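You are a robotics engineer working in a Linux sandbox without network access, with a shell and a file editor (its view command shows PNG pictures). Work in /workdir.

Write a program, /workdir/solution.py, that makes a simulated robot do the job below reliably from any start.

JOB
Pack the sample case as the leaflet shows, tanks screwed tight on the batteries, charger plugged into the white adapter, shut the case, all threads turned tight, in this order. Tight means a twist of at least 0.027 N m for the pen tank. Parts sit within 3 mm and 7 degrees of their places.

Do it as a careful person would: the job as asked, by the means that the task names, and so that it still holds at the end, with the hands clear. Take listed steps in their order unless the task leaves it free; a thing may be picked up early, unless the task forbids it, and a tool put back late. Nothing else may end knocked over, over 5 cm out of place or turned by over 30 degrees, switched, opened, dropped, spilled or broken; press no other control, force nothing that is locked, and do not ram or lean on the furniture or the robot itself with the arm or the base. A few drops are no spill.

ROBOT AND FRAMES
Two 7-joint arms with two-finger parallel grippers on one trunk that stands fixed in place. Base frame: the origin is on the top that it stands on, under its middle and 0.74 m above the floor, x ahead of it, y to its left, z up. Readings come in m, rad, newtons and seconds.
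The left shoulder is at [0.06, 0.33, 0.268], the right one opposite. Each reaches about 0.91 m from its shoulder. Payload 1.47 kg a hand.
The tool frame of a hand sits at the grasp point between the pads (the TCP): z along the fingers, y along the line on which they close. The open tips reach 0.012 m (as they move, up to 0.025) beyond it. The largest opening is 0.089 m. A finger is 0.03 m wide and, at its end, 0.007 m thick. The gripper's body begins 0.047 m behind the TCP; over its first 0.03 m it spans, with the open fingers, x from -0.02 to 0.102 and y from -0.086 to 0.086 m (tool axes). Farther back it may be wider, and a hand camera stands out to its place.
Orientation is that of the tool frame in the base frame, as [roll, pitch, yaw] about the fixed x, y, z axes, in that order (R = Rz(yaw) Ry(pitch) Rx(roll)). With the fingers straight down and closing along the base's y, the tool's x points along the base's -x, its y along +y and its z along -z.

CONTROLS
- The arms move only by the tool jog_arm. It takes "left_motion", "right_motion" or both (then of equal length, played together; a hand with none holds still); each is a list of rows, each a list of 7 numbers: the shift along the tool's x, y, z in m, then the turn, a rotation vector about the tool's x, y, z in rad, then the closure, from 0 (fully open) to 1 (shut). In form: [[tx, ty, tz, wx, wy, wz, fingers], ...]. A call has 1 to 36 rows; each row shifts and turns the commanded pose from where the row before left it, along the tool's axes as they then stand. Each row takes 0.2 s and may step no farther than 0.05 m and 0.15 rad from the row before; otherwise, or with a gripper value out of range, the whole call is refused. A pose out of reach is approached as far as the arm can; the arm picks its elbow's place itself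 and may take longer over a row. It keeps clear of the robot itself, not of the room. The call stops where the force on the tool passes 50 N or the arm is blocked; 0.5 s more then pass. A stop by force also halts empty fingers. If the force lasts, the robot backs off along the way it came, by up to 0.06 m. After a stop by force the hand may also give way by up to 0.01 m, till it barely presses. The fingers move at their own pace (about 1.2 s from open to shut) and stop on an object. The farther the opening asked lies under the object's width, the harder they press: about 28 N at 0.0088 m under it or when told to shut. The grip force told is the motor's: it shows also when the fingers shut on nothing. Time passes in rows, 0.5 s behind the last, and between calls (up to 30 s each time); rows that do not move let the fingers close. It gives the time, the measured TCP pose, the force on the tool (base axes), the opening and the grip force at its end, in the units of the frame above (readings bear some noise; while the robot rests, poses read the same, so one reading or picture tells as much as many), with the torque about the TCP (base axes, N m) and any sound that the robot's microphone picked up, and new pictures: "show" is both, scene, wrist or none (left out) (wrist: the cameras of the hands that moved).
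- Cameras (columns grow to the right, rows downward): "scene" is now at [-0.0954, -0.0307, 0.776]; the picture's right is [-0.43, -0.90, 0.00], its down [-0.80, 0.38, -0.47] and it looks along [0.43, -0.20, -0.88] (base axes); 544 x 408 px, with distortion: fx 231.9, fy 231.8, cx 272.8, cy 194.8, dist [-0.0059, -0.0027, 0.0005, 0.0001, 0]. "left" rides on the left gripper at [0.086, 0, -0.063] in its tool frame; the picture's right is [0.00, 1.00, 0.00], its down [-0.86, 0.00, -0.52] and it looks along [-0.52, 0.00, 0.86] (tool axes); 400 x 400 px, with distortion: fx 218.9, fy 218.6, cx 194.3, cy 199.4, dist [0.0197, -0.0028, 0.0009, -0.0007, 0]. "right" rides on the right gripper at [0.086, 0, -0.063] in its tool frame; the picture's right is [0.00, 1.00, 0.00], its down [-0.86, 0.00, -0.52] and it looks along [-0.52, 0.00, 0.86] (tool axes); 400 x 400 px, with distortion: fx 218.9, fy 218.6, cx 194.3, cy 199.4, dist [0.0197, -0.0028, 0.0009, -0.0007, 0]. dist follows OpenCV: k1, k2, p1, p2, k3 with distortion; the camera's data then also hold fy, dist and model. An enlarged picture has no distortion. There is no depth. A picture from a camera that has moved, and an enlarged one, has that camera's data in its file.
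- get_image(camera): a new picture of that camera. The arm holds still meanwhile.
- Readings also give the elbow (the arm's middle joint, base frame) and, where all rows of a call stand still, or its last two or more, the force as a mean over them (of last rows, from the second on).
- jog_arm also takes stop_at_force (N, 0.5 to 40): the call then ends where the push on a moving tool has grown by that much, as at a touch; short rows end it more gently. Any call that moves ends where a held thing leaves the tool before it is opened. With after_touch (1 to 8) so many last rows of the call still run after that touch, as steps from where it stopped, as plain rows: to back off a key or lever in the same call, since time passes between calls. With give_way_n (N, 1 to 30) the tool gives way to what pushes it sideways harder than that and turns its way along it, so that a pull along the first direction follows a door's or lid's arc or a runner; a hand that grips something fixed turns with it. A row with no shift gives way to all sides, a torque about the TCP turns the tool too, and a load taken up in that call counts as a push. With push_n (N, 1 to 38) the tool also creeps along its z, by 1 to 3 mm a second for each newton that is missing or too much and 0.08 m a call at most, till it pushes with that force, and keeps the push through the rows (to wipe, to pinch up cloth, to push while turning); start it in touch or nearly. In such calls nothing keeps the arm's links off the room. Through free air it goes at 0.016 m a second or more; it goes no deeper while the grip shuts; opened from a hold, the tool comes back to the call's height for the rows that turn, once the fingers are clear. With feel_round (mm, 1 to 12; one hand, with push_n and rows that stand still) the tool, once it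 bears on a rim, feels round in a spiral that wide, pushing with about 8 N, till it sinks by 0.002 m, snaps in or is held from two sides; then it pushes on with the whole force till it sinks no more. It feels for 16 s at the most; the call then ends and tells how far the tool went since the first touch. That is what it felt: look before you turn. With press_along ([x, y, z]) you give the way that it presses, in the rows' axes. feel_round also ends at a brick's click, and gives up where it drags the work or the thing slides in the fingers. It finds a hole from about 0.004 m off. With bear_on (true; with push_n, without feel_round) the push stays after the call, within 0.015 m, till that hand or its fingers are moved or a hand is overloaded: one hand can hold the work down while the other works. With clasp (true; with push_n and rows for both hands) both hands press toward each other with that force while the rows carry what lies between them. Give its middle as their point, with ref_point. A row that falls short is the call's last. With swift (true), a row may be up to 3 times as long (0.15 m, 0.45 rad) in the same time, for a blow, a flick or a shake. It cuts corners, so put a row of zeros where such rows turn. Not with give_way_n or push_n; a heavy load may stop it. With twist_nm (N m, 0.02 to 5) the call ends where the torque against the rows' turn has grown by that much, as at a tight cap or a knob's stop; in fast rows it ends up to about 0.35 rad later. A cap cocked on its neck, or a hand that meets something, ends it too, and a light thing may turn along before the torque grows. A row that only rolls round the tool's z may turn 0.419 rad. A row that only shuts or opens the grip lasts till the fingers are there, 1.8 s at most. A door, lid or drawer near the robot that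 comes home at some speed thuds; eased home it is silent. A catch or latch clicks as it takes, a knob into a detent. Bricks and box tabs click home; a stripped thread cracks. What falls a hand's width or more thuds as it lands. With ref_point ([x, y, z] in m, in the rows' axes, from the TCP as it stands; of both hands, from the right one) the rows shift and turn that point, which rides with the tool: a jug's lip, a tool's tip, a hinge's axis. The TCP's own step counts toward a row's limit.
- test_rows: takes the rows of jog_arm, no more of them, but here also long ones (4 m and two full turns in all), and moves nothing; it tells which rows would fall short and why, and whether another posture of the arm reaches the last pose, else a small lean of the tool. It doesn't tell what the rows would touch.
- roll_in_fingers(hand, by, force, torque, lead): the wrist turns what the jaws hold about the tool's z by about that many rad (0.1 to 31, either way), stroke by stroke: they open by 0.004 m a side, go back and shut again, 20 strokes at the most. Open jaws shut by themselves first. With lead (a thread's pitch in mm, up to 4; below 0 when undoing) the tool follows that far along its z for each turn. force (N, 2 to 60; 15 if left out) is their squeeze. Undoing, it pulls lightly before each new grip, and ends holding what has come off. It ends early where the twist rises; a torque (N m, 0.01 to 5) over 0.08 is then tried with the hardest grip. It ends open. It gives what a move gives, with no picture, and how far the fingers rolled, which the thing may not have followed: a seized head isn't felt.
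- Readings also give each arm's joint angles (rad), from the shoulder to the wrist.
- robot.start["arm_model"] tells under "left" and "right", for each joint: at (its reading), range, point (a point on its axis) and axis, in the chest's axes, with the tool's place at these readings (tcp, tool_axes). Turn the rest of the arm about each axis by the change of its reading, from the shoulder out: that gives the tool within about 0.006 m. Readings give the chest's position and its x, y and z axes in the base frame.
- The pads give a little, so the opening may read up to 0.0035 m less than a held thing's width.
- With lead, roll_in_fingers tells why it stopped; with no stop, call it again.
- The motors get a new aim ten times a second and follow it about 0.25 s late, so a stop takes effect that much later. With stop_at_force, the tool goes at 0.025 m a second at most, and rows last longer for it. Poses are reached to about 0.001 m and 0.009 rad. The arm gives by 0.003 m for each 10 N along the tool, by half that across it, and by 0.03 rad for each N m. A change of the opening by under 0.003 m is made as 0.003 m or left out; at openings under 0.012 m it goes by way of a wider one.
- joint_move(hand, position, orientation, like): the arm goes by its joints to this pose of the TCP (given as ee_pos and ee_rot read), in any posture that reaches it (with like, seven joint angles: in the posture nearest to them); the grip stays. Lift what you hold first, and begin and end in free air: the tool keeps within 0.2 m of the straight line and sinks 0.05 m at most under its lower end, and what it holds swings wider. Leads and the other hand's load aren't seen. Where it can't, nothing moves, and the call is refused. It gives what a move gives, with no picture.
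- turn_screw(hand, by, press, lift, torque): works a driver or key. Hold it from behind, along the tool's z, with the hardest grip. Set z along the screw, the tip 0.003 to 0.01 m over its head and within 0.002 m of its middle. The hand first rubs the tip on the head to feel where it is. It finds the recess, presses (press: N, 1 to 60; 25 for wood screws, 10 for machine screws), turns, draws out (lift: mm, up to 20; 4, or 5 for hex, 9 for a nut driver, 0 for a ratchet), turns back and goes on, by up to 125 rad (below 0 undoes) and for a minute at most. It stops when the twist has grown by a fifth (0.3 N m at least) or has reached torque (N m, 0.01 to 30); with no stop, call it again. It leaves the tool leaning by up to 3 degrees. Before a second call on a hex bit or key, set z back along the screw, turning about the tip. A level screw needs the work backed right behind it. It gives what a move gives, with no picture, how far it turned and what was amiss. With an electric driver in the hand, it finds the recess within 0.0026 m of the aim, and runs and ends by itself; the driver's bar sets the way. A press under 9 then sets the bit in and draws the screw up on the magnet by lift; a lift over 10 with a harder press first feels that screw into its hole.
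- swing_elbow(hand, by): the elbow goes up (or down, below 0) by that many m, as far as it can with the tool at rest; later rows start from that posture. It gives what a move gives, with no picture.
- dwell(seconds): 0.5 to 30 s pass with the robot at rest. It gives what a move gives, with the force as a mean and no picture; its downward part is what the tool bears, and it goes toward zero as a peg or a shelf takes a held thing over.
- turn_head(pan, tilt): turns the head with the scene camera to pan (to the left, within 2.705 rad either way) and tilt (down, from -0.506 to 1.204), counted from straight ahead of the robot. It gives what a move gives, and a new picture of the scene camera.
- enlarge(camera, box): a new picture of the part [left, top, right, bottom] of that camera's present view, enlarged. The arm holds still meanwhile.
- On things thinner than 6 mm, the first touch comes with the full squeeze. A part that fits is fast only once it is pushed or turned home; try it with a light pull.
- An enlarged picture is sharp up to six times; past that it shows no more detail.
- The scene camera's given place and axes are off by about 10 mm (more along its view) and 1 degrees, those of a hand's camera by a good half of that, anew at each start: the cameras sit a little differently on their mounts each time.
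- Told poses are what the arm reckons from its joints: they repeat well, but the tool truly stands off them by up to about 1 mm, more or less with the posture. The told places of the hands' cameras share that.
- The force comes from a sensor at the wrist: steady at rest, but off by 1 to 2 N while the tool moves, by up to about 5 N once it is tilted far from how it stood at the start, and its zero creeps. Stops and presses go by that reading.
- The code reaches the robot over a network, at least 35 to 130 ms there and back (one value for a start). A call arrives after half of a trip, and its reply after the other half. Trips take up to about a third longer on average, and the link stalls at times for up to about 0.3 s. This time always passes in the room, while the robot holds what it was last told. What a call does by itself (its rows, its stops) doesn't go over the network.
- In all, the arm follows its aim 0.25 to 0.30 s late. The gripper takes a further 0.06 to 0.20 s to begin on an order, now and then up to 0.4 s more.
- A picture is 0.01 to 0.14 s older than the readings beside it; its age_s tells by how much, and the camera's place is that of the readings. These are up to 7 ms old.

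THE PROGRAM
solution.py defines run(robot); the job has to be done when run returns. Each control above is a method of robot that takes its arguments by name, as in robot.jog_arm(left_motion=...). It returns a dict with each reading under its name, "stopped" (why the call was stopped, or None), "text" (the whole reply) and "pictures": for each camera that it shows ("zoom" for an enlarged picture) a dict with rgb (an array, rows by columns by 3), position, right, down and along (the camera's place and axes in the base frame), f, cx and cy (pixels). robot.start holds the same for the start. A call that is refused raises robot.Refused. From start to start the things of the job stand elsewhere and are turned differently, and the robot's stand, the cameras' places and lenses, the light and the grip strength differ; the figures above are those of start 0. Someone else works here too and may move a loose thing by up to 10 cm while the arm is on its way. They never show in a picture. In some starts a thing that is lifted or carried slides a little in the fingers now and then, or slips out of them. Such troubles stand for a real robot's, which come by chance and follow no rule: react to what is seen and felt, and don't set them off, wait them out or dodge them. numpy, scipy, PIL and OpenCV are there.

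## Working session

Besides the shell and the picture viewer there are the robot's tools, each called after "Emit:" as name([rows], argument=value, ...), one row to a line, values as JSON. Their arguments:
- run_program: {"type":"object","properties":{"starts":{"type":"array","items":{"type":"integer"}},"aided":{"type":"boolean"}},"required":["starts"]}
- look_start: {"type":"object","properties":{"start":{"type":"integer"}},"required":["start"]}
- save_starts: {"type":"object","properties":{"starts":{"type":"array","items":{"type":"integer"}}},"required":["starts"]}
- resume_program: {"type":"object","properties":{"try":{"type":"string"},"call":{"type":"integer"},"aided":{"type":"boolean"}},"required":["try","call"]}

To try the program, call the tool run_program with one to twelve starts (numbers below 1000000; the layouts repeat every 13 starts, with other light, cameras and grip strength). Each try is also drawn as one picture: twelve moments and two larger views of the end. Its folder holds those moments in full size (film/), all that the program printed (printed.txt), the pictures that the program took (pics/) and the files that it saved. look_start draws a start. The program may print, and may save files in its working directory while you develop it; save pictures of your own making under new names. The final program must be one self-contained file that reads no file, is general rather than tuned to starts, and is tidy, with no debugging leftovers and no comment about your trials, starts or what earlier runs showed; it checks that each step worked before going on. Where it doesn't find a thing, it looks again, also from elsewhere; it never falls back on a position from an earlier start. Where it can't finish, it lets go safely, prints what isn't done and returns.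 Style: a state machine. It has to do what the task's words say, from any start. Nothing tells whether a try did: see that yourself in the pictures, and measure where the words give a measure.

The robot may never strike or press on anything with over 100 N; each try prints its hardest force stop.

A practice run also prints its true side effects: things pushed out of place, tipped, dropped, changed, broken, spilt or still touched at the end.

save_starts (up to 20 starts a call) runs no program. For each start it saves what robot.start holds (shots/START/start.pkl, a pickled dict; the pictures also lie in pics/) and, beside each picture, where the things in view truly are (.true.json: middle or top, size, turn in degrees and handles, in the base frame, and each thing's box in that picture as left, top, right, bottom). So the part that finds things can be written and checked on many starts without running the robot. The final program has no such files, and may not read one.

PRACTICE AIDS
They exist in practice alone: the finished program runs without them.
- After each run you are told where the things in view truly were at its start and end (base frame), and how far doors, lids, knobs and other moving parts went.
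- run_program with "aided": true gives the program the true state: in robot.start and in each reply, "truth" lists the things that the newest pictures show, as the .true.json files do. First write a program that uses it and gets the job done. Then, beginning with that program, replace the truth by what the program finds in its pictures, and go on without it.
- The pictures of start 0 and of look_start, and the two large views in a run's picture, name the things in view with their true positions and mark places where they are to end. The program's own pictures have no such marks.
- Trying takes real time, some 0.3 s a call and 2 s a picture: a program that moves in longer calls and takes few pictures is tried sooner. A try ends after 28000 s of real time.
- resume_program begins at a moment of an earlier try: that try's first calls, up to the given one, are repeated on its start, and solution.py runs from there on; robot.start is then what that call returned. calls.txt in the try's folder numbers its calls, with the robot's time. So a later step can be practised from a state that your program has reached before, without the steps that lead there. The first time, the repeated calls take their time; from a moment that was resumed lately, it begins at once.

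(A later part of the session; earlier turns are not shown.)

```bash
cd /workdir && cat src/g_hand.py src/h_cell.py src/h_finder.py
```

```text
# ---------------------------------------------------------------- one hand

class Hand:
    """An arm with its gripper and camera.

    aim is the commanded pose, entry the pose in free air from which the present work began, part what the hand
    holds, and hold that part's pose in the tool frame.
    """

    def __init__(self, cell, side):
        self.cell, self.side = cell, side
        self.arm = Arm(cell.readings, side)
        view = cell.readings["pictures"][side]
        self.mount = inv(self.tool) @ frame(view["position"], view["right"], view["along"])
        self.focal, self.centre, self.width = view["f"], np.array([view["cx"], view["cy"]]), len(view["rgb"])
        self.aim, self.closure, self.grey = self.tool, 0.0, None
        self.entry = self.part = self.hold = self.held_width = None

    def read(self, name):
        return np.array(self.cell.readings[f"{self.side}_{name}"], float)

    @property
    def tool(self):
        pose = shift(*self.read("ee_pos"))
        pose[:3, :3] = Rotation.from_euler("xyz", self.read("ee_rot")).as_matrix()
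        return pose

    @property
    def opening(self):
        return float(self.read("grip_width"))

    @property
    def held(self):
        return self.tool @ self.hold

    @property
    def other(self):
        return self.cell.hands["left" if self.side == "right" else "right"]

    def load(self, shape=None, hold=None):
        """Balls round a held shape (by default the part now held), in the tool frame."""
        if shape is None and self.part is None:
            return NO_LOAD
        balls = (shape or self.part.shape).balls()
        return np.c_[apply(self.hold if hold is None else hold, balls[:, :3]), balls[:, 3]]

    def balls(self, joints=None, opening=None):
        riders = np.vstack([BODY_BALLS * MM, finger_balls(opening or self.opening), self.load()])
        return self.arm.balls(self.read("joint angles") if joints is None else joints, riders)

    def planner(self, opening=None, load=None, others=None):
        return Planner(self.arm, self.read("joint angles"), opening or self.opening,
                       self.load() if load is None else load, self.cell.obstacles(), others or self.other.balls())

    def act(self, control, **arguments):
        """A control that moves this arm; tells whether it ended at a touch or twist that it was told to stop at."""
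        reply = self.cell.call(control, **arguments)
        short = [text for name, text in reply.items() if "out of reach" in name]
        if reply["stopped"] or short or "push_n" in arguments or control == "roll_in_fingers":
            self.aim = self.tool
        if short:
            raise Trouble(f"the {self.side} hand is out of reach: {short[0]}")
        if self.part and self.opening < 0.4 * self.held_width:
            part, pose, self.part = self.part, self.held, None
            part.pose, part.known = pose, False
            raise Trouble(f"the {part.name} slipped out of the {self.side} hand")
        if reply["stopped"] and "asked" not in reply["stopped"]:
            raise Trouble(f"the {self.side} hand was stopped: {reply['stopped']}")
        return bool(reply["stopped"])

    def jog(self, rows, **options):
        return self.act("jog_arm", **{f"{self.side}_motion": [[*map(float, row), self.closure] for row in rows]}, **options)

    def follow(self, poses, **options):
        """Move through poses that lie close together; tells whether a touch ended the move."""
        rows = [offset(np.eye(4), inv(before) @ after) for before, after in zip([self.aim] + poses, poses)]
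        self.aim = poses[-1]
        return any(self.jog(rows[first:first + 36], **options) for first in range(0, len(rows), 36))

    def move(self, goal, speed=0.1, **options):
        """A straight move; tells whether a touch ended it."""
        change = offset(self.aim, goal)
        count = int(max(np.linalg.norm(change[:3]) / (0.2 * speed), np.linalg.norm(change[3:]) / 0.12)) + 1
        return self.follow([nudge(self.aim, change * step / count) for step in range(1, count + 1)], **options)

    def creep(self, goal, what):
        """A slow straight move close by other things, on which nothing should be touched."""
        if self.move(goal, 0.025, stop_at_force=6):
            raise Trouble(f"the {self.side} hand met something on its way to {what}")

    def settle(self, goal, point, tolerance=0.3 * MM):
        """A short move, corrected until a point of the tool lies where it should."""
        self.move(goal, 0.03)
        for attempt in range(6):
            error = apply(goal, point) - apply(self.tool, point)
            if np.linalg.norm(error * (1, 1, 0.5)) < tolerance * (1 + 0.15 * attempt):
                break
            self.move(shift(*0.7 * error) @ self.aim)

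    def travel(self, goal, joints):
        """Go to a pose in a chosen posture, round everything that is in the way."""
        path = self.planner().route(joints)
        if path is None:
            raise Trouble(f"no free way for the {self.side} hand")
        stops, self.entry = [], None
        for start, end in zip([self.read("joint angles")] + path, path):
            stops += list(np.linspace(start, end, int(np.abs((end - start) * (1, 1, 1, 1, 1, 1, 0.5)).max() / 0.7) + 2)[1:])
        for stop in stops:
            pose = goal if stop is stops[-1] else self.arm.tool(stop)
            angles = Rotation.from_matrix(pose[:3, :3]).as_euler("xyz")
            self.act("joint_move", hand=self.side, position=pose[:3, 3].tolist(), orientation=angles.tolist(),
                     like=stop.tolist())
            self.aim = pose
        self.entry = goal

    def reach(self, choices):
        """Go to the first pose of the first choice whose further poses can then be reached in straight moves."""
        for poses in choices:
            planner = self.planner()
            for _, joints in planner.postures(poses, WORK_MARGIN)[:3]:
                if planner.route(joints) is not None:
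                    self.travel(poses[0], joints)
                    return poses
        raise Trouble(f"the {self.side} hand finds no free posture")

    def open_to(self, opening):
        self.closure = float(np.clip(1 - opening / FULL_OPENING, 0, 1))
        self.jog([np.zeros(6)])

    def grasp(self, part, pose, width):
        """Shut the fingers on a part that lies at this pose. The pads centre it and turn it parallel to themselves."""
        before = self.opening
        self.open_to(0)
        if abs(self.opening + MM - width) > 3 * MM:
            self.open_to(before)
            raise Trouble(f"the {self.side} hand did not get hold of the {part.name}")
        hold = inv(self.tool) @ pose @ shift(*part.shape.middle)
        gripped_side = unit(hold[1, :3] * (0, 1, 1) if part.is_round else np.round(hold[1, :3]))
        hold = nudge(hold, np.r_[0, -hold[1, 3], 0, np.cross(hold[:3, :3] @ gripped_side, (0, 1, 0))])
        self.part, self.hold, self.held_width = part, hold @ shift(*-part.shape.middle), self.opening

    def release(self, gap):
        part, pose, self.part = self.part, self.held, None
        self.open_to(self.opening + 2 * gap)
        part.pose, part.known = pose, True

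    def viewing(self, point, distance, yaw, slant=0.0):
        """The pose from which the camera looks at a point, slanted from the vertical toward the heading yaw."""
        camera = shift(*point) @ turn(z=yaw) @ turn(y=slant) @ frame(distance * UP, (0, -1, 0), -UP)
        return camera @ inv(self.mount)

    def look(self, points=None, margin=0.0):
        """An enlarged picture of the points with a margin round them, or the whole view."""
        camera, low, size = self.tool @ self.mount, np.zeros(2), self.width
        if points is not None:
            local = apply(inv(camera), points)
            local[:, 2] = np.maximum(local[:, 2], 0.03)
            pixels = np.clip(self.centre + self.focal * local[:, :2] / local[:, 2:], 0, self.width)
            size = np.ptp(pixels, axis=0).max() + 2 * margin * self.focal / local[:, 2].mean()
            size = int(np.clip(size, self.width / 6 + 1, self.width))
            low = np.clip((pixels.min(0) + pixels.max(0) - size) / 2, 0, self.width - size)
        return self.develop(self.enlarge(*map(int, low), size))

    def overview(self):
        """Nearly the whole view, sharper than one picture shows it. The first one gives the camera's grey."""
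        size = int(0.44 * self.width)
        starts = self.width // 2 + 4 - size, self.width // 2 - 4
        shot = stitch([self.enlarge(left, top, size) for top in starts for left in starts])
        if self.grey is None:
            self.grey = self.develop(shot).grey()
        return self.develop(shot)

    def enlarge(self, left, top, size):
        return self.cell.call("enlarge", camera=self.side, box=[left, top, left + size, top + size])["pictures"]["zoom"]

    def develop(self, shot):
        return Picture(shot, self.tool @ self.mount, 0.0 if self.grey is None else self.grey)

    def calibrate(self):
        """Find how the camera really sits, from the edges of its own fingers, shut and open."""
        nominal, tool, views = self.mount, np.eye(4), []
        for opening, sides, margin in ((0.014, [(1, -1)], 0.02), (FULL_OPENING, [(1,), (-1,)], 0.008)):
            self.open_to(opening)
            for signs in sides:
                corners = [(x, sign * (self.opening / 2 + y), finger_tip(self.opening) - z)
                           for sign in signs for x in (-0.016, 0.016) for y in (0, 0.012) for z in (0, 0.025)]
                picture = self.look(apply(self.tool, corners), margin)
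                picture.pose, picture.eye = nominal, nominal[:3, 3]
                views.append((picture, finger_outline(self.opening)))
            if len(views) == 1:
                moves = np.eye(6)[:3] * 2 * MM
                score = contrast_score(picture, *views[0][1](picture, tool), 1.2 * MM)
                tool = search(score, lattice(tool, moves, (10, 10, 10)), moves)[0][0]
            tool, share = fit(views, tool, [10 * MM] * 3 + [0.008] * 3, 1.5 * MM, prior=np.eye(4))
            if share < 0.7:
                self.mount = nominal
                raise Trouble(f"the {self.side} camera does not make out its fingers")
            self.mount = inv(tool) @ nominal

    def hides(self, eye, points, margin=0.8 * MM):
        return hidden_by_fingers(self.tool, self.opening, eye, points, margin)


# ---------------------------------------------------------------- the work cell

LID_LENGTH, LID_THICKNESS, LID_OPEN = 0.178, 0.022, 98.5 * DEG
PARKING = {"left": (0.41, 0.24, 0.16), "right": (0.38, -0.74, 0.16)}
HIGH_PARKING = (0.46, 0.31, 0.33)


class Cell:
    """The robot, its hands, and what is known of the case and the parts."""

    def __init__(self, robot):
        self.robot, self.readings, self.sounds = robot, dict(robot.start), []
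        self.hands = {side: Hand(self, side) for side in ("left", "right")}
        self.items = make_parts()
        self.case, self.case_known = None, False

    def call(self, control, **arguments):
        try:
            reply = getattr(self.robot, control)(**arguments)
        except self.robot.Refused as refusal:
            raise Trouble(f"{control} was refused: {refusal}") from refusal
        self.readings.update(reply)
        self.sounds += [reply["heard"]] if "heard" in reply else []
        return reply

    @property
    def parts(self):
        """The items to pack, and the parts that are still to be joined to them."""
        return self.items + [item.mate for item in self.items if item.mate]

    def holder(self, part):
        return next((hand for hand in self.hands.values() if hand.part is part), None)

    def whereabouts(self):
        """The pose of each part whose place is known."""
        return {part: self.holder(part).held if self.holder(part) else self.case @ part.seat if part.packed else part.pose
                for part in self.parts if part.known}

    def lid(self, angle=LID_OPEN):
        """The lid's frame: from the hinge, x along it and z out through its top."""
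        return self.case @ shift(HINGE_X) @ turn(y=-angle)

    def lid_box(self):
        if self.case is None:
            return shift(0.2, -0.24, 0.1), (0.1, 0.18, 0.112)
        return self.lid() @ shift(0.09, 0, 0.011), (0.093, 0.126, 0.014)

    def obstacles(self):
        return ROOM + [self.lid_box()]

    def park(self, hand, busy=(0.3, -0.25)):
        """Take a hand out of the way of work at a place."""
        place = np.array(PARKING[hand.side])
        if hand.side == "left" and np.linalg.norm(place[:2] - busy[:2]) < 0.22:
            place = np.array(HIGH_PARKING)
        if np.linalg.norm(hand.tool[:3, 3] - place) > 0.02:
            hand.reach([shift(*place) @ pointing_down(yaw * DEG)] for yaw in (0, -30, 30))

    def screen(self, but=None, margin=0.8 * MM):
        """A function of an eye and points: which sight lines pass through or close by a finger, or a held or packed part."""
        things = [(part.shape, inv(pose)) for part, pose in self.whereabouts().items()
                  if part is not but and (part.packed or self.holder(part))]
        fingers = [(hand.tool, hand.opening) for hand in self.hands.values()]

        def hidden(eye, points):
            behind = [hidden_by_fingers(tool, opening, eye, points, margin) for tool, opening in fingers]
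            behind += [shape.cast(apply(to_shape, eye), apply(to_shape, points), margin)[1] >= 0 for shape, to_shape in things]
            return np.any(behind, 0)
        return hidden

    def measure_case(self, picture):
        outline = case_outline(self.screen(margin=2 * MM))
        level = shift(*self.case[:2, 3], FOAM_TOP) @ turn(z=heading(self.case[:3, 0]))
        moves, share = np.eye(6)[[0, 1, 5]] * [[2 * MM], [2 * MM], [DEG]], 0.0
        if len(outline(picture, level)[0]) > 60:
            score = contrast_score(picture, *outline(picture, level), 1.5 * MM)
            start = search(score, lattice(level, moves, (5, 5, 3)), moves)[0][0]
            case, share = fit([(picture, outline)], start, [0.01, 0.01, 0.001, 0.003, 0.003, 0.1], 2 * MM)
        self.case_known = share > 0.75
        if not self.case_known:
            raise Trouble("the case is not where it was")
        self.case = case

    def measure_resting(self, picture, part):
        hidden = self.screen(part)
        counts = (6, 6, 0, 0, 0, 0 if part.stands else 3)
        start, score = match(picture, part.shape, part.pose, [2 * MM] * 3 + [4 * DEG] * 3, counts, 1.2 * MM, hidden)
        pose, share = fit([(picture, shape_outline(part.shape, hidden))], start, [5 * MM, 5 * MM, 0.5 * MM, 0.01, 0.01, 0.1],
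                          2 * MM, pivot=part.shape.middle)
        self.note("resting", part.name, score, share)
        part.known = score > 0.3 and share > 0.5
        if not part.known:
            raise Trouble(f"the {part.name} is not where it was")
        part.pose = pose

    def measure_held(self, hand, picture):
        """Find how a part lies between the pads; it may have slid along them or turned between them."""
        part, tool, hidden = hand.part, hand.tool, self.screen(hand.part)
        outline, axes = shape_outline(part.shape, hidden), tool[:3, :3]
        pivot = apply(inv(hand.hold), (0, 0, finger_tip(hand.opening) - 0.008))
        spread = [2 * MM, 0.3 * MM, MM, 0.005, 0.035, 0.005]
        pose, share = fit([(picture, outline)], hand.held, spread, 2 * MM, axes, pivot=pivot)
        if share < 0.8:
            start = match(picture, part.shape, hand.held, [1.5 * MM, 0, 2 * MM, 0, 6 * DEG, 0], (8, 0, 4, 0, 5, 0), MM,
                          hidden, axes, pivot)[0]
            slid, slid_share = fit([(picture, outline)], start, np.multiply(spread, (3, 1, 4, 1, 4, 1)), 2 * MM, axes, pivot=pivot)
            if slid_share > share + 0.1:
                pose, share = slid, slid_share
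        self.note("held", part.name, share, offset(hand.hold @ shift(*pivot), inv(tool) @ pose @ shift(*pivot)) * [1e3, 1e3, 1e3, 57, 57, 57])
        if share < 0.45:
            raise Trouble(f"the {part.name} is not made out in the {hand.side} hand")
        hand.hold = inv(tool) @ pose

    def check_hold(self, hand):
        self.measure_held(hand, hand.look(hand.part.shape.points(hand.held), 0.012))


# ---------------------------------------------------------------- finding things

# Where a hand looks (x, y), and toward which side its camera stands back from there (degrees). Three views cover the work.
VIEWS = [("right", 0.29, -0.25, 0), ("right", 0.24, -0.55, 0), ("left", 0.26, 0.05, 0), ("left", 0.28, 0.2, -30),
         ("left", 0.28, -0.06, 35), ("right", 0.28, -0.42, -35), ("right", 0.28, -0.7, 30), ("right", 0.33, -0.1, -20)]
# Places on the table where a part may be put down for a while, the handiest first.
SPOTS = sorted(((x, y, 0.0) for x in np.arange(0.21, 0.4, 0.03) for y in np.arange(0.1, 0.32, 0.03)),
               key=lambda spot: np.hypot(spot[0] - 0.33, spot[1] - 0.24))


class Finder:
    """Searches overviews for the case, the parts and clear spots."""

    def __init__(self, cell):
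        self.cell, self.clear = cell, {}

    def missing(self):
        return [part for part in self.cell.parts if not part.known]

    def visit(self, side, x, y, toward):
        hand = self.cell.hands[side]
        self.cell.park(hand.other, (x, y))
        if hand.part is None:
            hand.open_to(FULL_OPENING)
        hand.reach([hand.viewing((x, y, RACK_HEIGHT), 0.31, (toward + swing) * DEG, slant * DEG)]
                   for slant in (30, 40) for swing in (0, -20, 20))
        return self.overview(hand)

    def overview(self, hand):
        """A picture and what hides things in it. The case is sought in it at once if its place is not known."""
        picture = hand.overview()
        if not self.cell.case_known:
            self.find_case(picture)
        hidden = self.cell.screen(margin=2 * MM)
        self.note_spots(picture, hidden)
        return picture, hidden

    def find_case(self, picture):
        cell, before = self.cell, self.cell.case
        places = work_grid(5 * MM, FOAM_TOP)
        places = places[picture.shows(picture.pixels(places))]
        tones = picture.sample(picture.tones, picture.pixels(places)[None])[0]
        places = places[(np.abs(np.diff(tones)).max(1) < 0.1) & (np.abs(tones.mean(1)) < 0.7)]
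        if not len(places):
            return
        score = contrast_score(picture, RIM_POINTS[::7], RIM_OUT[::7], 1.0, 4 * MM)
        moves = np.eye(6)[[0, 1, 5]] * [[3 * MM], [3 * MM], [2 * DEG]]
        poses = spread_out(places, [turn(z=yaw * DEG) for yaw in range(-72, 73, 4)])
        cell.case = search(score, poses, moves, 20)[0][0]
        try:
            cell.measure_case(picture)
            if before is None:
                self.read_tags(picture)
        except Trouble:
            cell.case, cell.case_known = before, False

    def read_tags(self, picture):
        """Give each bottle and pen the pocket that bears its colour."""
        def agreement(colour, x, y):
            spots = apply(self.cell.case, np.array([(x + dx, y + dy, 0) for dx in (-2, 0, 2) for dy in (-1, 1)]) * MM)
            return picture.sample(picture.likeness(colour), picture.pixels(spots)[None]).mean()

        rows = max(itertools.permutations(BOTTLE_ROWS),
                   key=lambda rows: sum(agreement(colour, -78.6, y) for colour, y in zip(BOTTLE_COLOURS, rows)))
        seats = {f"{colour} bottle": placed_at(-8.5, y, -0.2, 180) for colour, y in zip(BOTTLE_COLOURS, rows)}
        if min(agreement(colour, -78.6, y) for colour, y in zip(BOTTLE_COLOURS, rows)) < 0.1:
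            raise Trouble("the tags cannot be read")
        rows = sorted(PEN_ROWS, key=lambda x: agreement("purple", x, -118.2))
        seats |= {f"{colour} battery": placed_at(x, -31, -0.75, 90) for colour, x in zip(PEN_COLOURS, rows)}
        for item in self.cell.items:
            item.seat = seats.get(item.name, item.seat)

    def note_spots(self, picture, hidden):
        """A spot is clear where the picture shows no edge round it."""
        detail = np.abs(cv2.GaussianBlur(picture.tones, (0, 0), 2) - cv2.GaussianBlur(picture.tones, (0, 0), 5)).max(2)
        disc = np.array([(x, y, 0) for x in range(-40, 41, 2) for y in range(-40, 41, 2) if np.hypot(x, y) <= 40]) * MM
        for spot in SPOTS:
            if not picture.conceals(spot + disc[::10], hidden).any():
                self.clear[spot] = picture.sample(detail, picture.pixels(spot + disc)[None]).max() < 0.02

    def clear_spots(self, part):
        others = [other.shape.points(pose) for other, pose in self.cell.whereabouts().items()
                  if other is not part and not self.cell.holder(other)]
        return [spot for spot in SPOTS
                if self.clear.get(spot) and all(np.linalg.norm(points - spot, axis=1).min() > 0.05 for points in others)]

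    def find_parts(self, views):
        """Look for all that is missing; the parts with strong colours first, as they rule places out for the others."""
        for part in sorted(self.missing(), key=lambda part: (part.colour in SHADES, -part.shape.size[0])):
            found = [self.examine(picture, hidden, part, pose) for picture, hidden in views
                     for pose in self.hunches(picture, hidden, part)]
            self.cell.note("find", part.name, np.array(sorted([f[0] for f in found])[::-1][:5]))
            merit, pose = max(found, key=lambda candidate: candidate[0], default=(0, None))
            if merit > 0.5:
                part.pose, part.known = pose, True

    def open_places(self, picture, hidden, height):
        """Points of a level that the picture shows, away from the lid and the parts that are known."""
        places = work_grid(3 * MM, height)
        places = places[picture.shows(picture.pixels(places), 8)]
        free = ~hidden(picture.eye, places)
        if self.cell.case_known:
            free &= box_distance(self.cell.case, (0.088, 0.125, 0.03), places) > 5 * MM
            for share in np.linspace(0, 0.8, 20):
                free &= box_distance(*self.cell.lid_box(), places + share * (picture.eye - places)) > 5 * MM
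        for part, pose in self.cell.whereabouts().items():
            free &= box_distance(pose @ shift(*part.shape.middle), part.shape.size / 2, places) > 4 * MM
        return places[free]

    def hunches(self, picture, hidden, part, count=4):
        """The poses, well apart, at which the part's colours roughly agree with the picture."""
        stance = (turn(z=np.pi) @ UPRIGHT if part.stands else np.eye(4)) @ shift(*-part.shape.middle)
        places = self.open_places(picture, hidden, RACK_HEIGHT)
        likeness = picture.likeness(part.colour).astype(np.float32)
        blobs = cv2.GaussianBlur(likeness, (0, 0), 4) - cv2.GaussianBlur(likeness, (0, 0), 25)
        places = places[np.argsort(-picture.sample(blobs, picture.pixels(places + 0.007 * UP)[:, None])[:, 0])[:1500]]
        poses = spread_out(places, [turn(z=yaw * DEG) @ stance for yaw in range(0, 1 if part.stands else 360, 12)])
        score = colour_score(picture, part.shape, apply(inv(stance), 0.3 * UP), 2.5 * MM)
        values, middles = in_batches(score, poses), apply(poses, part.shape.middle)
        for _ in range(count):
            best = values.argmax()
            if values[best] < 0.25:
                return
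            yield poses[best]
            values[np.linalg.norm(middles - middles[best], axis=1) < 0.02] = 0

    def examine(self, picture, hidden, part, pose):
        """A hunch made exact, with whichever end ahead suits better: its merit and its pose."""
        to_middle, found = shift(*part.shape.middle), []
        for swing in (0,) if part.stands else (0, np.pi):
            start = nudge(pose @ to_middle, np.r_[0, 0, 0, 0, 0, swing]) @ inv(to_middle)
            start = match(picture, part.shape, start, [2 * MM] * 3 + [5 * DEG] * 3, (4, 4, 0, 0, 0, 0 if part.stands else 3),
                          1.3 * MM, hidden)[0]
            exact, share = fit([(picture, shape_outline(part.shape, hidden))], start,
                               [5 * MM, 5 * MM, 0.7 * MM, 0.01, 0.01, 0.1], 2 * MM, pivot=part.shape.middle)
            score = colour_score(picture, part.shape, apply(inv(exact), picture.eye), MM)(exact[None])[0]
            found.append((score * share + 0.3 * mark_contrast(picture, part, exact), score * share, exact))
        return max(found, key=lambda candidate: candidate[0])[1:]


def mark_contrast(picture, part, pose):
    """How plainly a part's mark shows, from 0 to 1; where it faces away, nothing speaks for it or against it."""
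    if part.mark is None:
        return 0.0
    spot, facing, step = map(np.array, part.mark)
    if angle_between(facing, apply(inv(pose), picture.eye) - spot) > 78 * DEG:
        return 0.25
    mark, *sides = picture.sample(picture.likeness(part.colour), picture.pixels(apply(pose, [spot, spot - step, spot + step]))[None])[0]
    return np.clip(np.mean(sides) - mark, 0, 1)
```

```bash
cd /workdir && cat src/i_handling.py src/j_pens.py src/m_machine.py dev/probe.py dev/mk.sh dev/ov.py
```

```text
# ---------------------------------------------------------------- picking and placing

LIFT = 0.05
PLAY = 0.004


def effort(hand, part, grip, pose, loaded=True):
    """How awkward it is for a hand to come down on a part at this pose; infinite where it cannot."""
    tool, load = pose @ grip.pose, hand.load(part.shape, inv(grip.pose)) if loaded else NO_LOAD
    found = hand.planner(grip.width + 2 * PLAY, load, NO_OTHER_ARM).postures([raised(tool, LIFT), tool], WORK_MARGIN)
    return found[0][0] if found else np.inf


def choose_grip(hands, part, pose, ways, goals):
    """The cost, hand, grip and pose of the best way to take a part and bring it to each goal in turn.

    Each goal is a list of poses, of which one has to be reached. A standing round part may be taken from any side.
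    """
    best = np.inf, None, None, None
    rolls = np.array([0, 1, -1, 2, -2, 3, -3, 4]) * 45 * DEG if part.stands else [0.0]
    for grip, hand in itertools.product(ways, hands):
        cost = grip.drawback + 0.5 * hands.index(hand)
        for choices in goals:
            if cost + 0.7 < best[0]:
                cost += min(effort(hand, part, grip, goal) for goal in choices)
        for roll in rolls:
            if cost + 1.5 * abs(roll) + 0.7 < best[0]:
                total = cost + 1.5 * abs(roll) + effort(hand, part, grip, pose @ turn(x=roll), loaded=False)
                best = min(best, (total, hand, grip, pose @ turn(x=roll)), key=lambda option: option[0])
    return best


def pick(cell, hand, part, grip):
    cell.park(hand.other, part.centre)
    hand.open_to(grip.width + 2 * PLAY)
    hand.reach([[raised(part.pose @ grip.pose, LIFT)]])
    cell.measure_resting(hand.look(part.shape.points(part.pose), 0.018), part)
    tool = part.pose @ grip.pose
    hand.move(raised(tool, 0.025))
    hand.settle(raised(tool, 0.02), (0, 0, 0.02), 0.6 * MM)
    hand.creep(raised(hand.aim, -0.02), f"the {part.name}")
    hand.grasp(part, part.pose, grip.width)
    hand.move(raised(hand.aim, LIFT), 0.05)
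    hand.entry = hand.aim


def withdraw(hand, gap):
    """Let go and lift the fingers clear."""
    hand.release(gap)
    hand.move(raised(hand.aim, LIFT), 0.05)
    hand.entry = hand.aim


def put_down(cell, hand, goal):
    """Lower the held part at a pose until it rests there."""
    part, tool = hand.part, goal @ inv(hand.hold)
    cell.park(hand.other, goal[:3, 3])
    hand.reach([[raised(tool, LIFT), tool]])
    cell.check_hold(hand)
    tool = goal @ inv(hand.hold)
    hand.creep(raised(tool, 0.008), "the table")
    if not hand.move(raised(tool, -0.004), 0.006, stop_at_force=3):
        raise Trouble(f"the {part.name} found no rest")
    withdraw(hand, PLAY)


def place(cell, hand):
    """Lower the held part into its pocket; where it bears on the rim, try a little to the sides."""
    part = hand.part
    cell.park(hand.other)
    tool = cell.case @ part.seat @ inv(hand.hold)
    hand.reach([[raised(tool, LIFT), tool]])
    depth = FOAM_TOP - part.shape.points(cell.case @ part.seat)[:, 2].min()
    for height in (depth + 0.012, depth + 0.002):
        picture = hand.look(np.vstack([part.shape.points(pose) for pose in (hand.held, cell.case @ part.seat)]), 0.03)
        cell.measure_case(picture)
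        cell.measure_held(hand, picture)
        seat = cell.case @ part.seat
        hand.creep(raised(seat @ inv(hand.hold), height), "the case")
    tool, middle = seat @ inv(hand.hold), apply(hand.hold, part.shape.middle)
    ahead = unit(seat[:3, 2 if part.stands else 0] * (1, 1, 0))
    for forth, aside in ((0, 0), (1, 0), (-1, 0), (0, 1), (0, -1), (2, 0), (-2, 0)):
        hand.settle(shift(*0.8 * MM * (forth * ahead + aside * np.cross(UP, ahead))) @ raised(tool, height), middle)
        hand.move(raised(hand.aim, -height - MM), 0.008, stop_at_force=4)
        short = (apply(hand.tool, middle) - apply(tool, middle))[2]
        cell.note("seat", part.name, (apply(hand.tool, middle) - apply(tool, middle)) @ cell.case[:3, :3] / MM, hand.read("wrist_force"))
        if short < part.drop + 2.5 * MM:
            withdraw(hand, 2.5 * MM)
            part.packed = True
            hand.open_to(hand.opening + 0.035)
            return check_seat(cell, hand.look(part.shape.points(seat), 0.03), part)
    raise Trouble(f"the {part.name} does not go into its pocket")


def check_seat(cell, picture, part):
    """Make sure that a part lies in its pocket; if it does not, it counts as still to be found and packed."""
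    cell.measure_case(picture)
    seat, screen = cell.case @ part.seat, cell.screen(part)

    def hidden(eye, points):
        return screen(eye, points) | (points[:, 2] < seat[2, 3] - part.seat[2, 3] - 1.5 * MM)

    pose, share = fit([(picture, shape_outline(part.shape, hidden))], seat, [2 * MM] * 3 + [0.04] * 3, 2 * MM,
                      pivot=part.shape.middle)
    error = offset(seat @ shift(*part.shape.middle), pose @ shift(*part.shape.middle))
    score = colour_score(picture, part.shape, apply(inv(pose), picture.eye), MM,
                         lambda points: picture.conceals(apply(pose, points), hidden))(pose[None])[0]
    cell.note("seated", part.name, score, share, error[:3] @ cell.case[:3, :3] / MM, error[3:] @ cell.case[:3, :3] / DEG)
    if share < 0.3 or np.linalg.norm(error[:3]) > 4 * MM or angle_between(pose[:3, 0], seat[:3, 0]) > 7 * DEG:
        part.packed = part.known = False
        raise Trouble(f"the {part.name} does not lie in its pocket")


# ---------------------------------------------------------------- screwing a tank on a battery

# Where the hands meet: the pose of the thread, with the pen's axis rising toward the left hand.
MEETINGS = [shift(x, y, 0.1) @ turn(z=90 * DEG) @ turn(y=-35 * DEG) for x, y in ((0.34, 0.0), (0.37, 0.0), (0.38, -0.1))]
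MOUTHPIECE = 0.009
# The left hand on a tank's mouthpiece, its z along the tank and its camera to one side.
END_GRIP = shift(0.0487 + finger_tip(MOUTHPIECE)) @ frame((0, 0, 0), (0, 1, 0), (-1, 0, 0))
CAMERA_SWEEP = np.array([(0.093 * np.cos(angle), 0.093 * np.sin(angle), -0.075, 0.021) for angle in SIDES[::3]])
FIRST_TURN = 3.0
THREAD_PITCH_MM = 0.5
TIGHT_NM = 0.05


def aligned(pose, like):
    """The pose of a round part, rolled about its axis to agree with another."""
    return frame(pose[:3, 3], pose[:3, 0], like[:3, 2])


class PenShop:
    """The right hand holds a battery, the left hand screws a tank on it."""

    def __init__(self, cell):
        self.cell, self.left, self.right = cell, cell.hands["left"], cell.hands["right"]

    def meet(self, swing):
        """The right hand presents its part, and the left hand lines up behind it with room to roll by an angle."""
        left, right = self.left, self.right
        self.cell.park(left)
        for meeting in MEETINGS:
            try:
                right.reach([[meeting @ inv(right.hold)]])
            except Trouble:
                continue
            self.cell.check_hold(right)
            goal = right.held @ END_GRIP
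            poses = [goal @ shift(z=-0.03), goal, goal @ turn(z=swing / 2), goal @ turn(z=swing)]
            found = left.planner(load=CAMERA_SWEEP if swing else NO_LOAD).postures(poses, 4 * MM)
            if found:
                return left.travel(poses[0], found[0][1])
        raise Trouble("the hands find no place to meet")

    def sight(self, picture, holder):
        """The pose of a part in the other hand, whose place the two arms do not reckon quite alike."""
        part = holder.part
        pose, share = fit([(picture, shape_outline(part.shape, self.cell.screen(part)))], holder.held, [MM] * 3 + [0.015] * 3,
                          3.5 * MM, pivot=part.shape.middle)
        self.cell.note("sight", part.name, share, offset(holder.held, pose) * [1e3, 1e3, 1e3, 57, 57, 57])
        if share < 0.4:
            raise Trouble(f"the {part.name} is not made out from the other hand")
        return aligned(pose, holder.held)

    def reach_mouthpiece(self):
        """Bring the left fingers round the mouthpiece of what the right hand holds; gives that thing's pose."""
        left, right = self.left, self.right
        left.open_to(0.04)
        self.meet(FIRST_TURN if right.part.loose else 0.0)
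        left.creep(right.held @ END_GRIP @ shift(z=-0.005), "the mouthpiece")
        pose = self.sight(left.look(TANK.points(right.held), 0.012), right)
        left.open_to(MOUTHPIECE + 2 * PLAY)
        left.settle(pose @ END_GRIP, apply(inv(END_GRIP), (0.05, 0, 0)))
        return pose

    def hand_over(self):
        left, right = self.left, self.right
        pose = self.reach_mouthpiece()
        left.grasp(right.part, pose, MOUTHPIECE)
        right.release(0.008)
        right.move(right.aim @ shift(z=-0.04))
        left.entry, right.entry = left.aim, right.aim
        left.hold = aligned(left.hold, inv(END_GRIP))
        self.cell.check_hold(left)

    def joined_pose(self):
        """Where the left hand has to bring the tank. Each camera is trusted across its line of sight."""
        left, right = self.left, self.right
        axis, weights, sums = right.held[:3, 0], np.zeros((6, 6)), np.zeros(6)
        span = np.vstack([apply(right.held, [(-0.045, 0, 0)]), TANK.points(left.held)])
        for hand in (left, right):
            picture = hand.look(span, 0.008)
            self.cell.measure_held(hand, picture)
            seen = {hand: hand.held, hand.other: self.sight(picture, hand.other)}
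            tank, battery = seen[left], seen[right]
            sideways = unit(np.cross(axis, tank[:3, 3] - picture.eye))
            weight = np.eye(6)
            weight[:3, :3] += 30 * np.outer(sideways, sideways)
            weight[3:, 3:] += 30 * np.outer(np.cross(axis, sideways), np.cross(axis, sideways))
            change = np.r_[battery[:3, 3] - tank[:3, 3], np.cross(tank[:3, 0], battery[:3, 0])]
            weights, sums = weights + weight, sums + weight @ change
        misfit = np.linalg.solve(weights, sums)
        self.cell.note("misfit", misfit[:3] @ right.held[:3, :3] / MM, misfit[3:] @ right.held[:3, :3] / DEG)
        return nudge(left.held, misfit)

    def start_thread(self):
        """Set the tank on the battery and turn it until it holds there by itself."""
        left, right = self.left, self.right
        self.meet(FIRST_TURN)
        self.cell.check_hold(left)
        joined = aligned(right.held, left.held)
        for gap in (0.009, 0.007):
            left.creep(joined @ shift(gap) @ inv(left.hold), "the battery")
            joined = self.joined_pose()
        left.settle(joined @ shift(0.006) @ inv(left.hold), left.hold[:3, 3])
        touched = left.move(shift(*-0.007 * joined[:3, 0]) @ left.aim, 0.006, stop_at_force=3)
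        gap = apply(inv(joined), left.held[:3, 3])[0]
        self.cell.note("touch", touched, apply(inv(joined), left.held[:3, 3]) / MM, left.read("wrist_force"))
        if not touched or gap > 3.2 * MM:
            raise Trouble("the tank's stud does not go into the battery")
        tank = left.aim @ left.hold
        left.follow([tank @ turn(x=-angle) @ inv(left.hold) for angle in np.linspace(0, FIRST_TURN, 22)[1:]], push_n=4)
        resting = left.aim
        self.cell.note("turned", apply(inv(joined), left.held[:3, 3]) / MM, left.read("wrist_force"), left.read("ft_torque"))
        if not left.move(shift(*0.005 * joined[:3, 0]) @ resting, 0.004, stop_at_force=7):
            raise Trouble("the tank's thread did not take")
        self.cell.note("pulled", apply(inv(joined), left.held[:3, 3]) / MM, left.read("wrist_force"))
        left.move(shift(*0.001 * joined[:3, 0]) @ resting, 0.01)
        pose = left.held
        left.release(PLAY)
        right.part.join_mate()
        right.part.loose = True
        left.move(aligned(pose, left.tool @ inv(END_GRIP)) @ END_GRIP, 0.02)

    def tighten(self):
        left, pen = self.left, self.right.part
        if np.linalg.norm(left.tool[:3, 3] - (self.right.held @ END_GRIP)[:3, 3]) > 0.008:
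            self.reach_mouthpiece()
        for _ in range(5):
            stopped = left.act("roll_in_fingers", hand="left", by=15.0, force=15, torque=TIGHT_NM, lead=THREAD_PITCH_MM)
            self.cell.note("rolled", self.cell.readings["fingers rolled"], left.opening)
            if stopped and float(self.cell.readings["fingers rolled"]) < 0.3:
                pen.loose = False
                break
        left.open_to(0.025)
        left.move(left.aim @ shift(z=-0.035))
        left.entry = left.aim
        if pen.loose:
            raise Trouble(f"the tank does not get tight on the {pen.name}")


# ---------------------------------------------------------------- plugging the charger in

SOCKET_UP = shift(z=0.04) @ inv(UPRIGHT)
PLUG_LENGTH = 0.0099


def plug_in(cell, hand):
    """Push the held charger down into the adapter, which stands on the table with its socket up."""
    charger, adapter = hand.part, hand.part.mate
    cell.park(hand.other, adapter.centre)
    tool = adapter.pose @ inv(hand.hold)
    hand.reach([[raised(tool, 0.035), tool]])
    for height in (0.02, 0.013):
        picture = hand.look(np.vstack([CHARGER.points(hand.held), ADAPTER.points(adapter.pose)]), 0.012)
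        cell.measure_held(hand, picture)
        cell.measure_resting(picture, adapter)
        hand.creep(raised(adapter.pose @ inv(hand.hold), height), "the adapter")
    socket = adapter.pose
    for aside, forth in ((0, 0), (0, 1), (0, -1), (1, 0), (-1, 0), (0, 2), (0, -2)):
        tool = socket @ shift(0, 0.7 * MM * aside, 0.7 * MM * forth) @ inv(hand.hold)
        hand.settle(raised(tool, height), apply(hand.hold, (PLUG_LENGTH, 0, 0)), 0.25 * MM)
        hand.move(raised(hand.aim, 0.004 - height), 0.005, stop_at_force=5)
        cell.note("entered", apply(inv(socket), hand.held[:3, 3]) / MM, hand.read("wrist_force"))
        if hand.held[2, 3] - socket[2, 3] < PLUG_LENGTH - 1.7 * MM:
            break
    else:
        raise Trouble("the plug does not find the socket")
    cell.sounds.clear()
    for force in (16, 24):
        hand.move(raised(hand.aim, -0.016), 0.008, stop_at_force=force)
        cell.note("pushed", apply(inv(socket), hand.held[:3, 3]) / MM, hand.read("wrist_force"), cell.sounds)
        if cell.sounds or hand.held[2, 3] - socket[2, 3] < MM:
            charger.join_mate()
            hand.move(raised(hand.aim, LIFT + 0.004), 0.04)
            hand.entry = hand.aim
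            return
    raise Trouble("the plug does not go home")


# ---------------------------------------------------------------- shutting the lid

PUSH_POINT = 0.158


def lid_pusher(cell, angle, lean, gap=0.0):
    """The pose in which a rounded corner of the shut fingers lies on the lid's top, or their edge on its rim."""
    into = max(angle + lean - 90 * DEG, 0)
    standoff = LID_THICKNESS + gap + (0.004 + (LID_LENGTH - PUSH_POINT) * np.sin(into)) / np.cos(into)
    corner = apply(cell.lid(angle), (PUSH_POINT, 0, standoff))
    return shift(*corner) @ pointing_down(heading(cell.case[:3, 0]), lean) @ shift(-0.012, 0, 0.004 - finger_tip(0))


def shut_lid(cell, hand):
    """Reach behind the lid, ease it down along its arc and press it home; the catch is heard and the height is felt."""
    hand.open_to(0)
    planner = Planner(hand.arm, hand.read("joint angles"), 0.0, NO_LOAD, ROOM, hand.other.balls())
    for lean in np.array([20, 30, 10, 40]) * DEG:
        behind = lid_pusher(cell, LID_OPEN, lean, 0.018)
        arc = [lid_pusher(cell, angle * DEG, lean) for angle in (*range(98, 20, -3), *range(20, 1, -1))]
        found = planner.postures([raised(behind, LIFT), behind, *arc[::4]], WORK_MARGIN)
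        if found:
            break
    else:
        raise Trouble("the hand does not get behind the lid")
    hand.travel(raised(behind, LIFT), found[0][1])
    hand.creep(behind, "the back of the lid")
    cell.sounds.clear()
    shut = lid_pusher(cell, 0, lean)
    if not hand.follow(arc, stop_at_force=10):
        hand.move(raised(shut, -0.006), 0.008, stop_at_force=10)
    gap = hand.tool[2, 3] - shut[2, 3]
    cell.note("lid", gap / MM, cell.sounds, hand.read("wrist_force"))
    hand.move(raised(hand.aim, LIFT))
    hand.entry = hand.aim
    if abs(gap) > 2.5 * MM or not cell.sounds:
        raise Trouble("the lid did not shut")


# ---------------------------------------------------------------- the state machine

class State(Enum):
    SET_UP = auto()
    SURVEY = auto()
    PLAN = auto()
    SEARCH = auto()
    PICK = auto()
    HAND_OVER = auto()
    START_THREAD = auto()
    TIGHTEN = auto()
    STAND_UP = auto()
    PLUG_IN = auto()
    PLACE = auto()
    INSPECT = auto()
    SHUT = auto()
    RECOVER = auto()
    FINISH = auto()
    END = auto()


class Packer:
    """Each state is the method of its name and gives the next state. PLAN reads the next step from what is known."""

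    def __init__(self, robot):
        self.cell = Cell(robot)
        self.finder, self.pens = Finder(self.cell), PenShop(self.cell)
        self.left, self.right = self.cell.hands["left"], self.cell.hands["right"]
        self.calibrated, self.surveyed, self.is_shut = set(), False, False
        self.item = self.part = self.stand = None
        self.troubles = Counter()

    def run(self):
        state = State.SET_UP
        while state is not State.END:
            try:
                state = getattr(self, state.name.lower())()
            except Trouble as trouble:
                print(f"{state.name}: {trouble}")
                self.troubles[self.item] += 1
                state = State.RECOVER if self.troubles[self.item] <= 4 else State.FINISH

    def set_up(self):
        for hand in (self.right, self.left):
            if hand not in self.calibrated:
                self.cell.park(hand)
                hand.calibrate()
                self.calibrated.add(hand)
        return State.SURVEY

    def survey(self):
        self.finder.find_parts([self.finder.visit(*view) for view in VIEWS[:3]])
        self.surveyed = True
        return State.PLAN

    def plan(self):
        cell = self.cell
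        if not self.surveyed:
            return State.SET_UP
        self.item = item = next((item for item in cell.items if not item.packed), None)
        if not cell.case_known or self.finder.missing():
            return State.SEARCH
        if item is None:
            return State.INSPECT
        mate = item.mate
        mate_waits = mate and not (self.left.part is mate if mate.is_round else self.stands_ready(mate))
        self.part = part = mate if mate_waits else item
        if not cell.holder(part):
            return State.PICK
        if mate_waits:
            return State.HAND_OVER if mate.is_round else State.STAND_UP
        if mate:
            return State.START_THREAD if mate.is_round else State.PLUG_IN
        return State.TIGHTEN if item.loose else State.PLACE

    def stands_ready(self, adapter):
        return not self.cell.holder(adapter) and adapter.pose[2, 0] < -0.95

    def search(self):
        cell, finder = self.cell, self.finder
        hints = [pose[:2, 3] for pose in [None if cell.case_known else cell.case] + [part.pose for part in finder.missing()]
                 if pose is not None]
        for view in sorted(VIEWS, key=lambda view: np.linalg.norm(hints[0] - view[1:3])) if hints else VIEWS[::-1]:
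            finder.find_parts([finder.visit(*view)])
            if cell.case_known and not finder.missing():
                return State.PLAN
        raise Trouble("not found: " + ", ".join(["the case"] * (not cell.case_known) + [part.name for part in finder.missing()]))

    def standing_places(self):
        return [shift(*spot) @ turn(z=yaw * DEG) @ SOCKET_UP for spot in self.finder.clear_spots(self.part)[:2] for yaw in (-40, 0)]

    def errand(self):
        """Which hands may take the present part, the likelier first, and where they then have to bring it."""
        item, part = self.item, self.part
        hands = [self.left, self.right] if part.centre[1] > -0.25 else [self.right, self.left]
        seat = [self.cell.case @ item.seat]
        if item.loose or item.mate and item.is_round:
            return [self.right], [MEETINGS[:1]] + [seat] * (part is item)
        if part is not item:
            return hands, [self.standing_places()[:1]]
        return hands, [[item.mate.pose], seat] if item.mate else [seat]

    def pick(self):
        cell, part = self.cell, self.part
        hands, goals = self.errand()
        cost, hand, grip, pose = choose_grip(hands, part, part.pose, part.grips, goals)
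        if hand is None:
            return self.move_aside(hands, goals)
        cell.note("pick", part.name, hand.side, part.grips.index(grip), cost)
        part.pose = pose
        pick(cell, hand, part, grip)
        return State.PLAN

    def move_aside(self, hands, goals):
        """Put a part that cannot be taken with a fitting grip down at a clear spot, where it can."""
        cell, part = self.cell, self.part
        height = -part.shape.low[2]
        for spot, yaw in itertools.product(self.finder.clear_spots(part)[:2], range(-180, 180, 45)):
            goal = shift(*spot) @ turn(z=yaw * DEG) @ shift(-part.shape.middle[0], 0, height)
            if choose_grip(hands, part, goal, part.grips[:1], goals)[0] < 4:
                _, hand, grip, part_pose = choose_grip([self.left, self.right], part, part.pose, part.spare_grips, [[goal]])
                if hand:
                    cell.note("aside", part.name, hand.side, part.spare_grips.index(grip), spot, yaw)
                    pick(cell, hand, part, grip)
                    put_down(cell, hand, goal)
                    return State.PLAN
        raise Trouble(f"no grip suits the {part.name}")

    def hand_over(self):
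        self.pens.hand_over()
        return State.PLAN

    def start_thread(self):
        self.pens.start_thread()
        return State.PLAN

    def tighten(self):
        self.pens.tighten()
        return State.PLAN

    def stand_up(self):
        put_down(self.cell, self.cell.holder(self.part), self.standing_places()[0])
        return State.PLAN

    def plug_in(self):
        plug_in(self.cell, self.cell.holder(self.part))
        return State.PLAN

    def place(self):
        place(self.cell, self.cell.holder(self.part))
        return State.PLAN

    def inspect(self):
        cell, hand = self.cell, self.right
        cell.park(self.left)
        hand.open_to(FULL_OPENING)
        hand.reach([hand.viewing(cell.case[:3, 3], 0.2, heading(cell.case[:3, 0]), slant * DEG)] for slant in (15, 25, 35))
        picture = hand.overview()
        for item in cell.items:
            check_seat(cell, picture, item)
        return State.SHUT

    def shut(self):
        shut_lid(self.cell, self.right)
        self.is_shut = True
        return State.FINISH

    def recover(self):
        """See what the hands still hold, and back them out of what they were doing."""
        for hand in (self.left, self.right):
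            hand.aim = hand.tool
            if hand.part:
                hand.open_to(0)
            if hand.entry is not None and np.linalg.norm(offset(hand.aim, hand.entry)) > 2 * MM:
                hand.move(hand.entry, 0.04)
        return State.PLAN

    def finish(self):
        for hand in (self.left, self.right):
            try:
                self.cell.park(hand)
            except Trouble as trouble:
                print(f"FINISH: {trouble}")
        undone = [f"the {item.name} is not packed" for item in self.cell.items if not item.packed]
        undone += [] if self.is_shut else ["the case is not shut"]
        print("Not done: " + "; ".join(undone) if undone else "The case is packed and shut.")
        return State.END


def run(robot):
    Packer(robot).run()
import pickle as _pk, sys as _sys, time as _tm
np.set_printoptions(precision=2,suppress=True,linewidth=170)
_log=dict(n=0,calls=0,t0=_tm.time(),truth=None,t=0,pend=None); _f=open('log.txt','w')
def _say(*a): print(*[round(float(x),2) if isinstance(x,(float,np.floating)) else x for x in a],file=_f,flush=True)
Cell.note=lambda self,*a: _say('    v%d'%_log['n'],*a)
_call=Cell.call
def _flush(c):
    if _log['pend']:
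        d=_log['pend']; _log['pend']=None; W=c.whereabouts()
        d.update(case=c.case,parts={p.name:(W.get(p),p.packed,p in c.items and p.mate is None) for p in c.parts}); _pk.dump(d,open('v%03d.pkl'%d['n'],'wb'))
def _c(self,control,**k):
    if control!='enlarge' or _log['pend']: _flush(self)
    r=_call(self,control,**k); _log['calls']+=1; _log['t']=r.get('t',0); _log['cell']=self
    if r.get('truth'): _log['truth']=r['truth']
    if r.get('stopped') and 'asked' not in r['stopped']: _say('    [%d] stop %s: %s'%(_log['calls'],control,r['stopped'][:250]))
    if 'heard' in r: _say('    [%d] heard %s'%(_log['calls'],r['heard']))
    return r
Cell.call=_c
_dev=Hand.develop
def _d(self,shot):
    p=_dev(self,shot); c=self.cell; _flush(c); _log['n']+=1
    _log['pend']=dict(n=_log['n'],shot=shot,pose=p.pose,grey=0.0 if self.grey is None else self.grey,side=self.side,tool=self.tool,opening=self.opening,truth=_log['truth'],by=_sys._getframe(2).f_code.co_name,
      hands={s:(h.tool,h.opening,h.part and h.part.name,h.hold) for s,h in c.hands.items()},call=_log['calls'])
    return p
Hand.develop=_d
def _wrap(name):
    f=getattr(Packer,name)
    def g(self):
        _say('%s %s [call %d, t %.0f, real %.0f]'%(name.upper(),self.part.name if self.part else '',_log['calls'],_log['t'],_tm.time()-_log['t0']))
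        try: return f(self)
        except Trouble as e: _say('  TROUBLE',e,'[call %d]'%_log['calls']); raise
        finally: _flush(self.cell)
    setattr(Packer,name,g)
for _s in State:
    if _s.name not in('PLAN','END'): _wrap(_s.name.lower())
_fin=Packer.finish
def _finish(self):
    if _log['truth'] and self.cell.case is not None:
        for t in _log['truth']:
            d=apply(inv(self.cell.case),t['centre'])*1000
            if abs(d[0])<90 and abs(d[1])<125: _say('   ',t['name'],d,t.get('yaw'),t.get('tilt'))
    return _fin(self)
Packer.finish=_finish
#!/bin/sh
cd /workdir; cat src/*.py "$@" > solution.py; python3 -m py_compile solution.py
exec(open('/workdir/dev/dv.py').read())
PARTS={p.name:p for it in make_parts() for p in (it,it.mate) if p}
def view(run,n):
    d=L(glob.glob(f'/workdir/runs/{run}*/v{n:03d}.pkl')[0]); return d,Picture(d['shot'],d['pose'],d.get('grey',0.0))
def shape_of(d,name):
    sh=PARTS[name].shape
    return sh+PARTS[name].mate.shape if PARTS[name].mate and d['parts'][name][2] else sh
def overlay(run,n,k=1.25):
    d,p=view(run,n); items=[]
    for name,(T,packed,joined) in d['parts'].items():
        if T is not None and p.shows(p.pixels(apply(T,PARTS[name].shape.middle)),-100):
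            items.append((apply(T,shape_of(d,name).outline(apply(inv(T),p.eye),2*MM)[0]),(255,0,0)))
    if d['case'] is not None: items.append((apply(d['case'],RIM_POINTS),(0,255,0)))
    return draw(d['shot']['rgb'],p,items,k*400/len(d['shot']['rgb'])*(2 if len(d['shot']['rgb'])>500 and k>1.25 else 1),f'{n} {d["by"]}')
if __name__=='__main__' and sys.argv[0].endswith('ov.py'):
    run=sys.argv[1]; K=float(os.environ.get('K',1)); sheet([overlay(run,int(n),K) for n in sys.argv[2:]],int(os.environ.get('C',4)))
```

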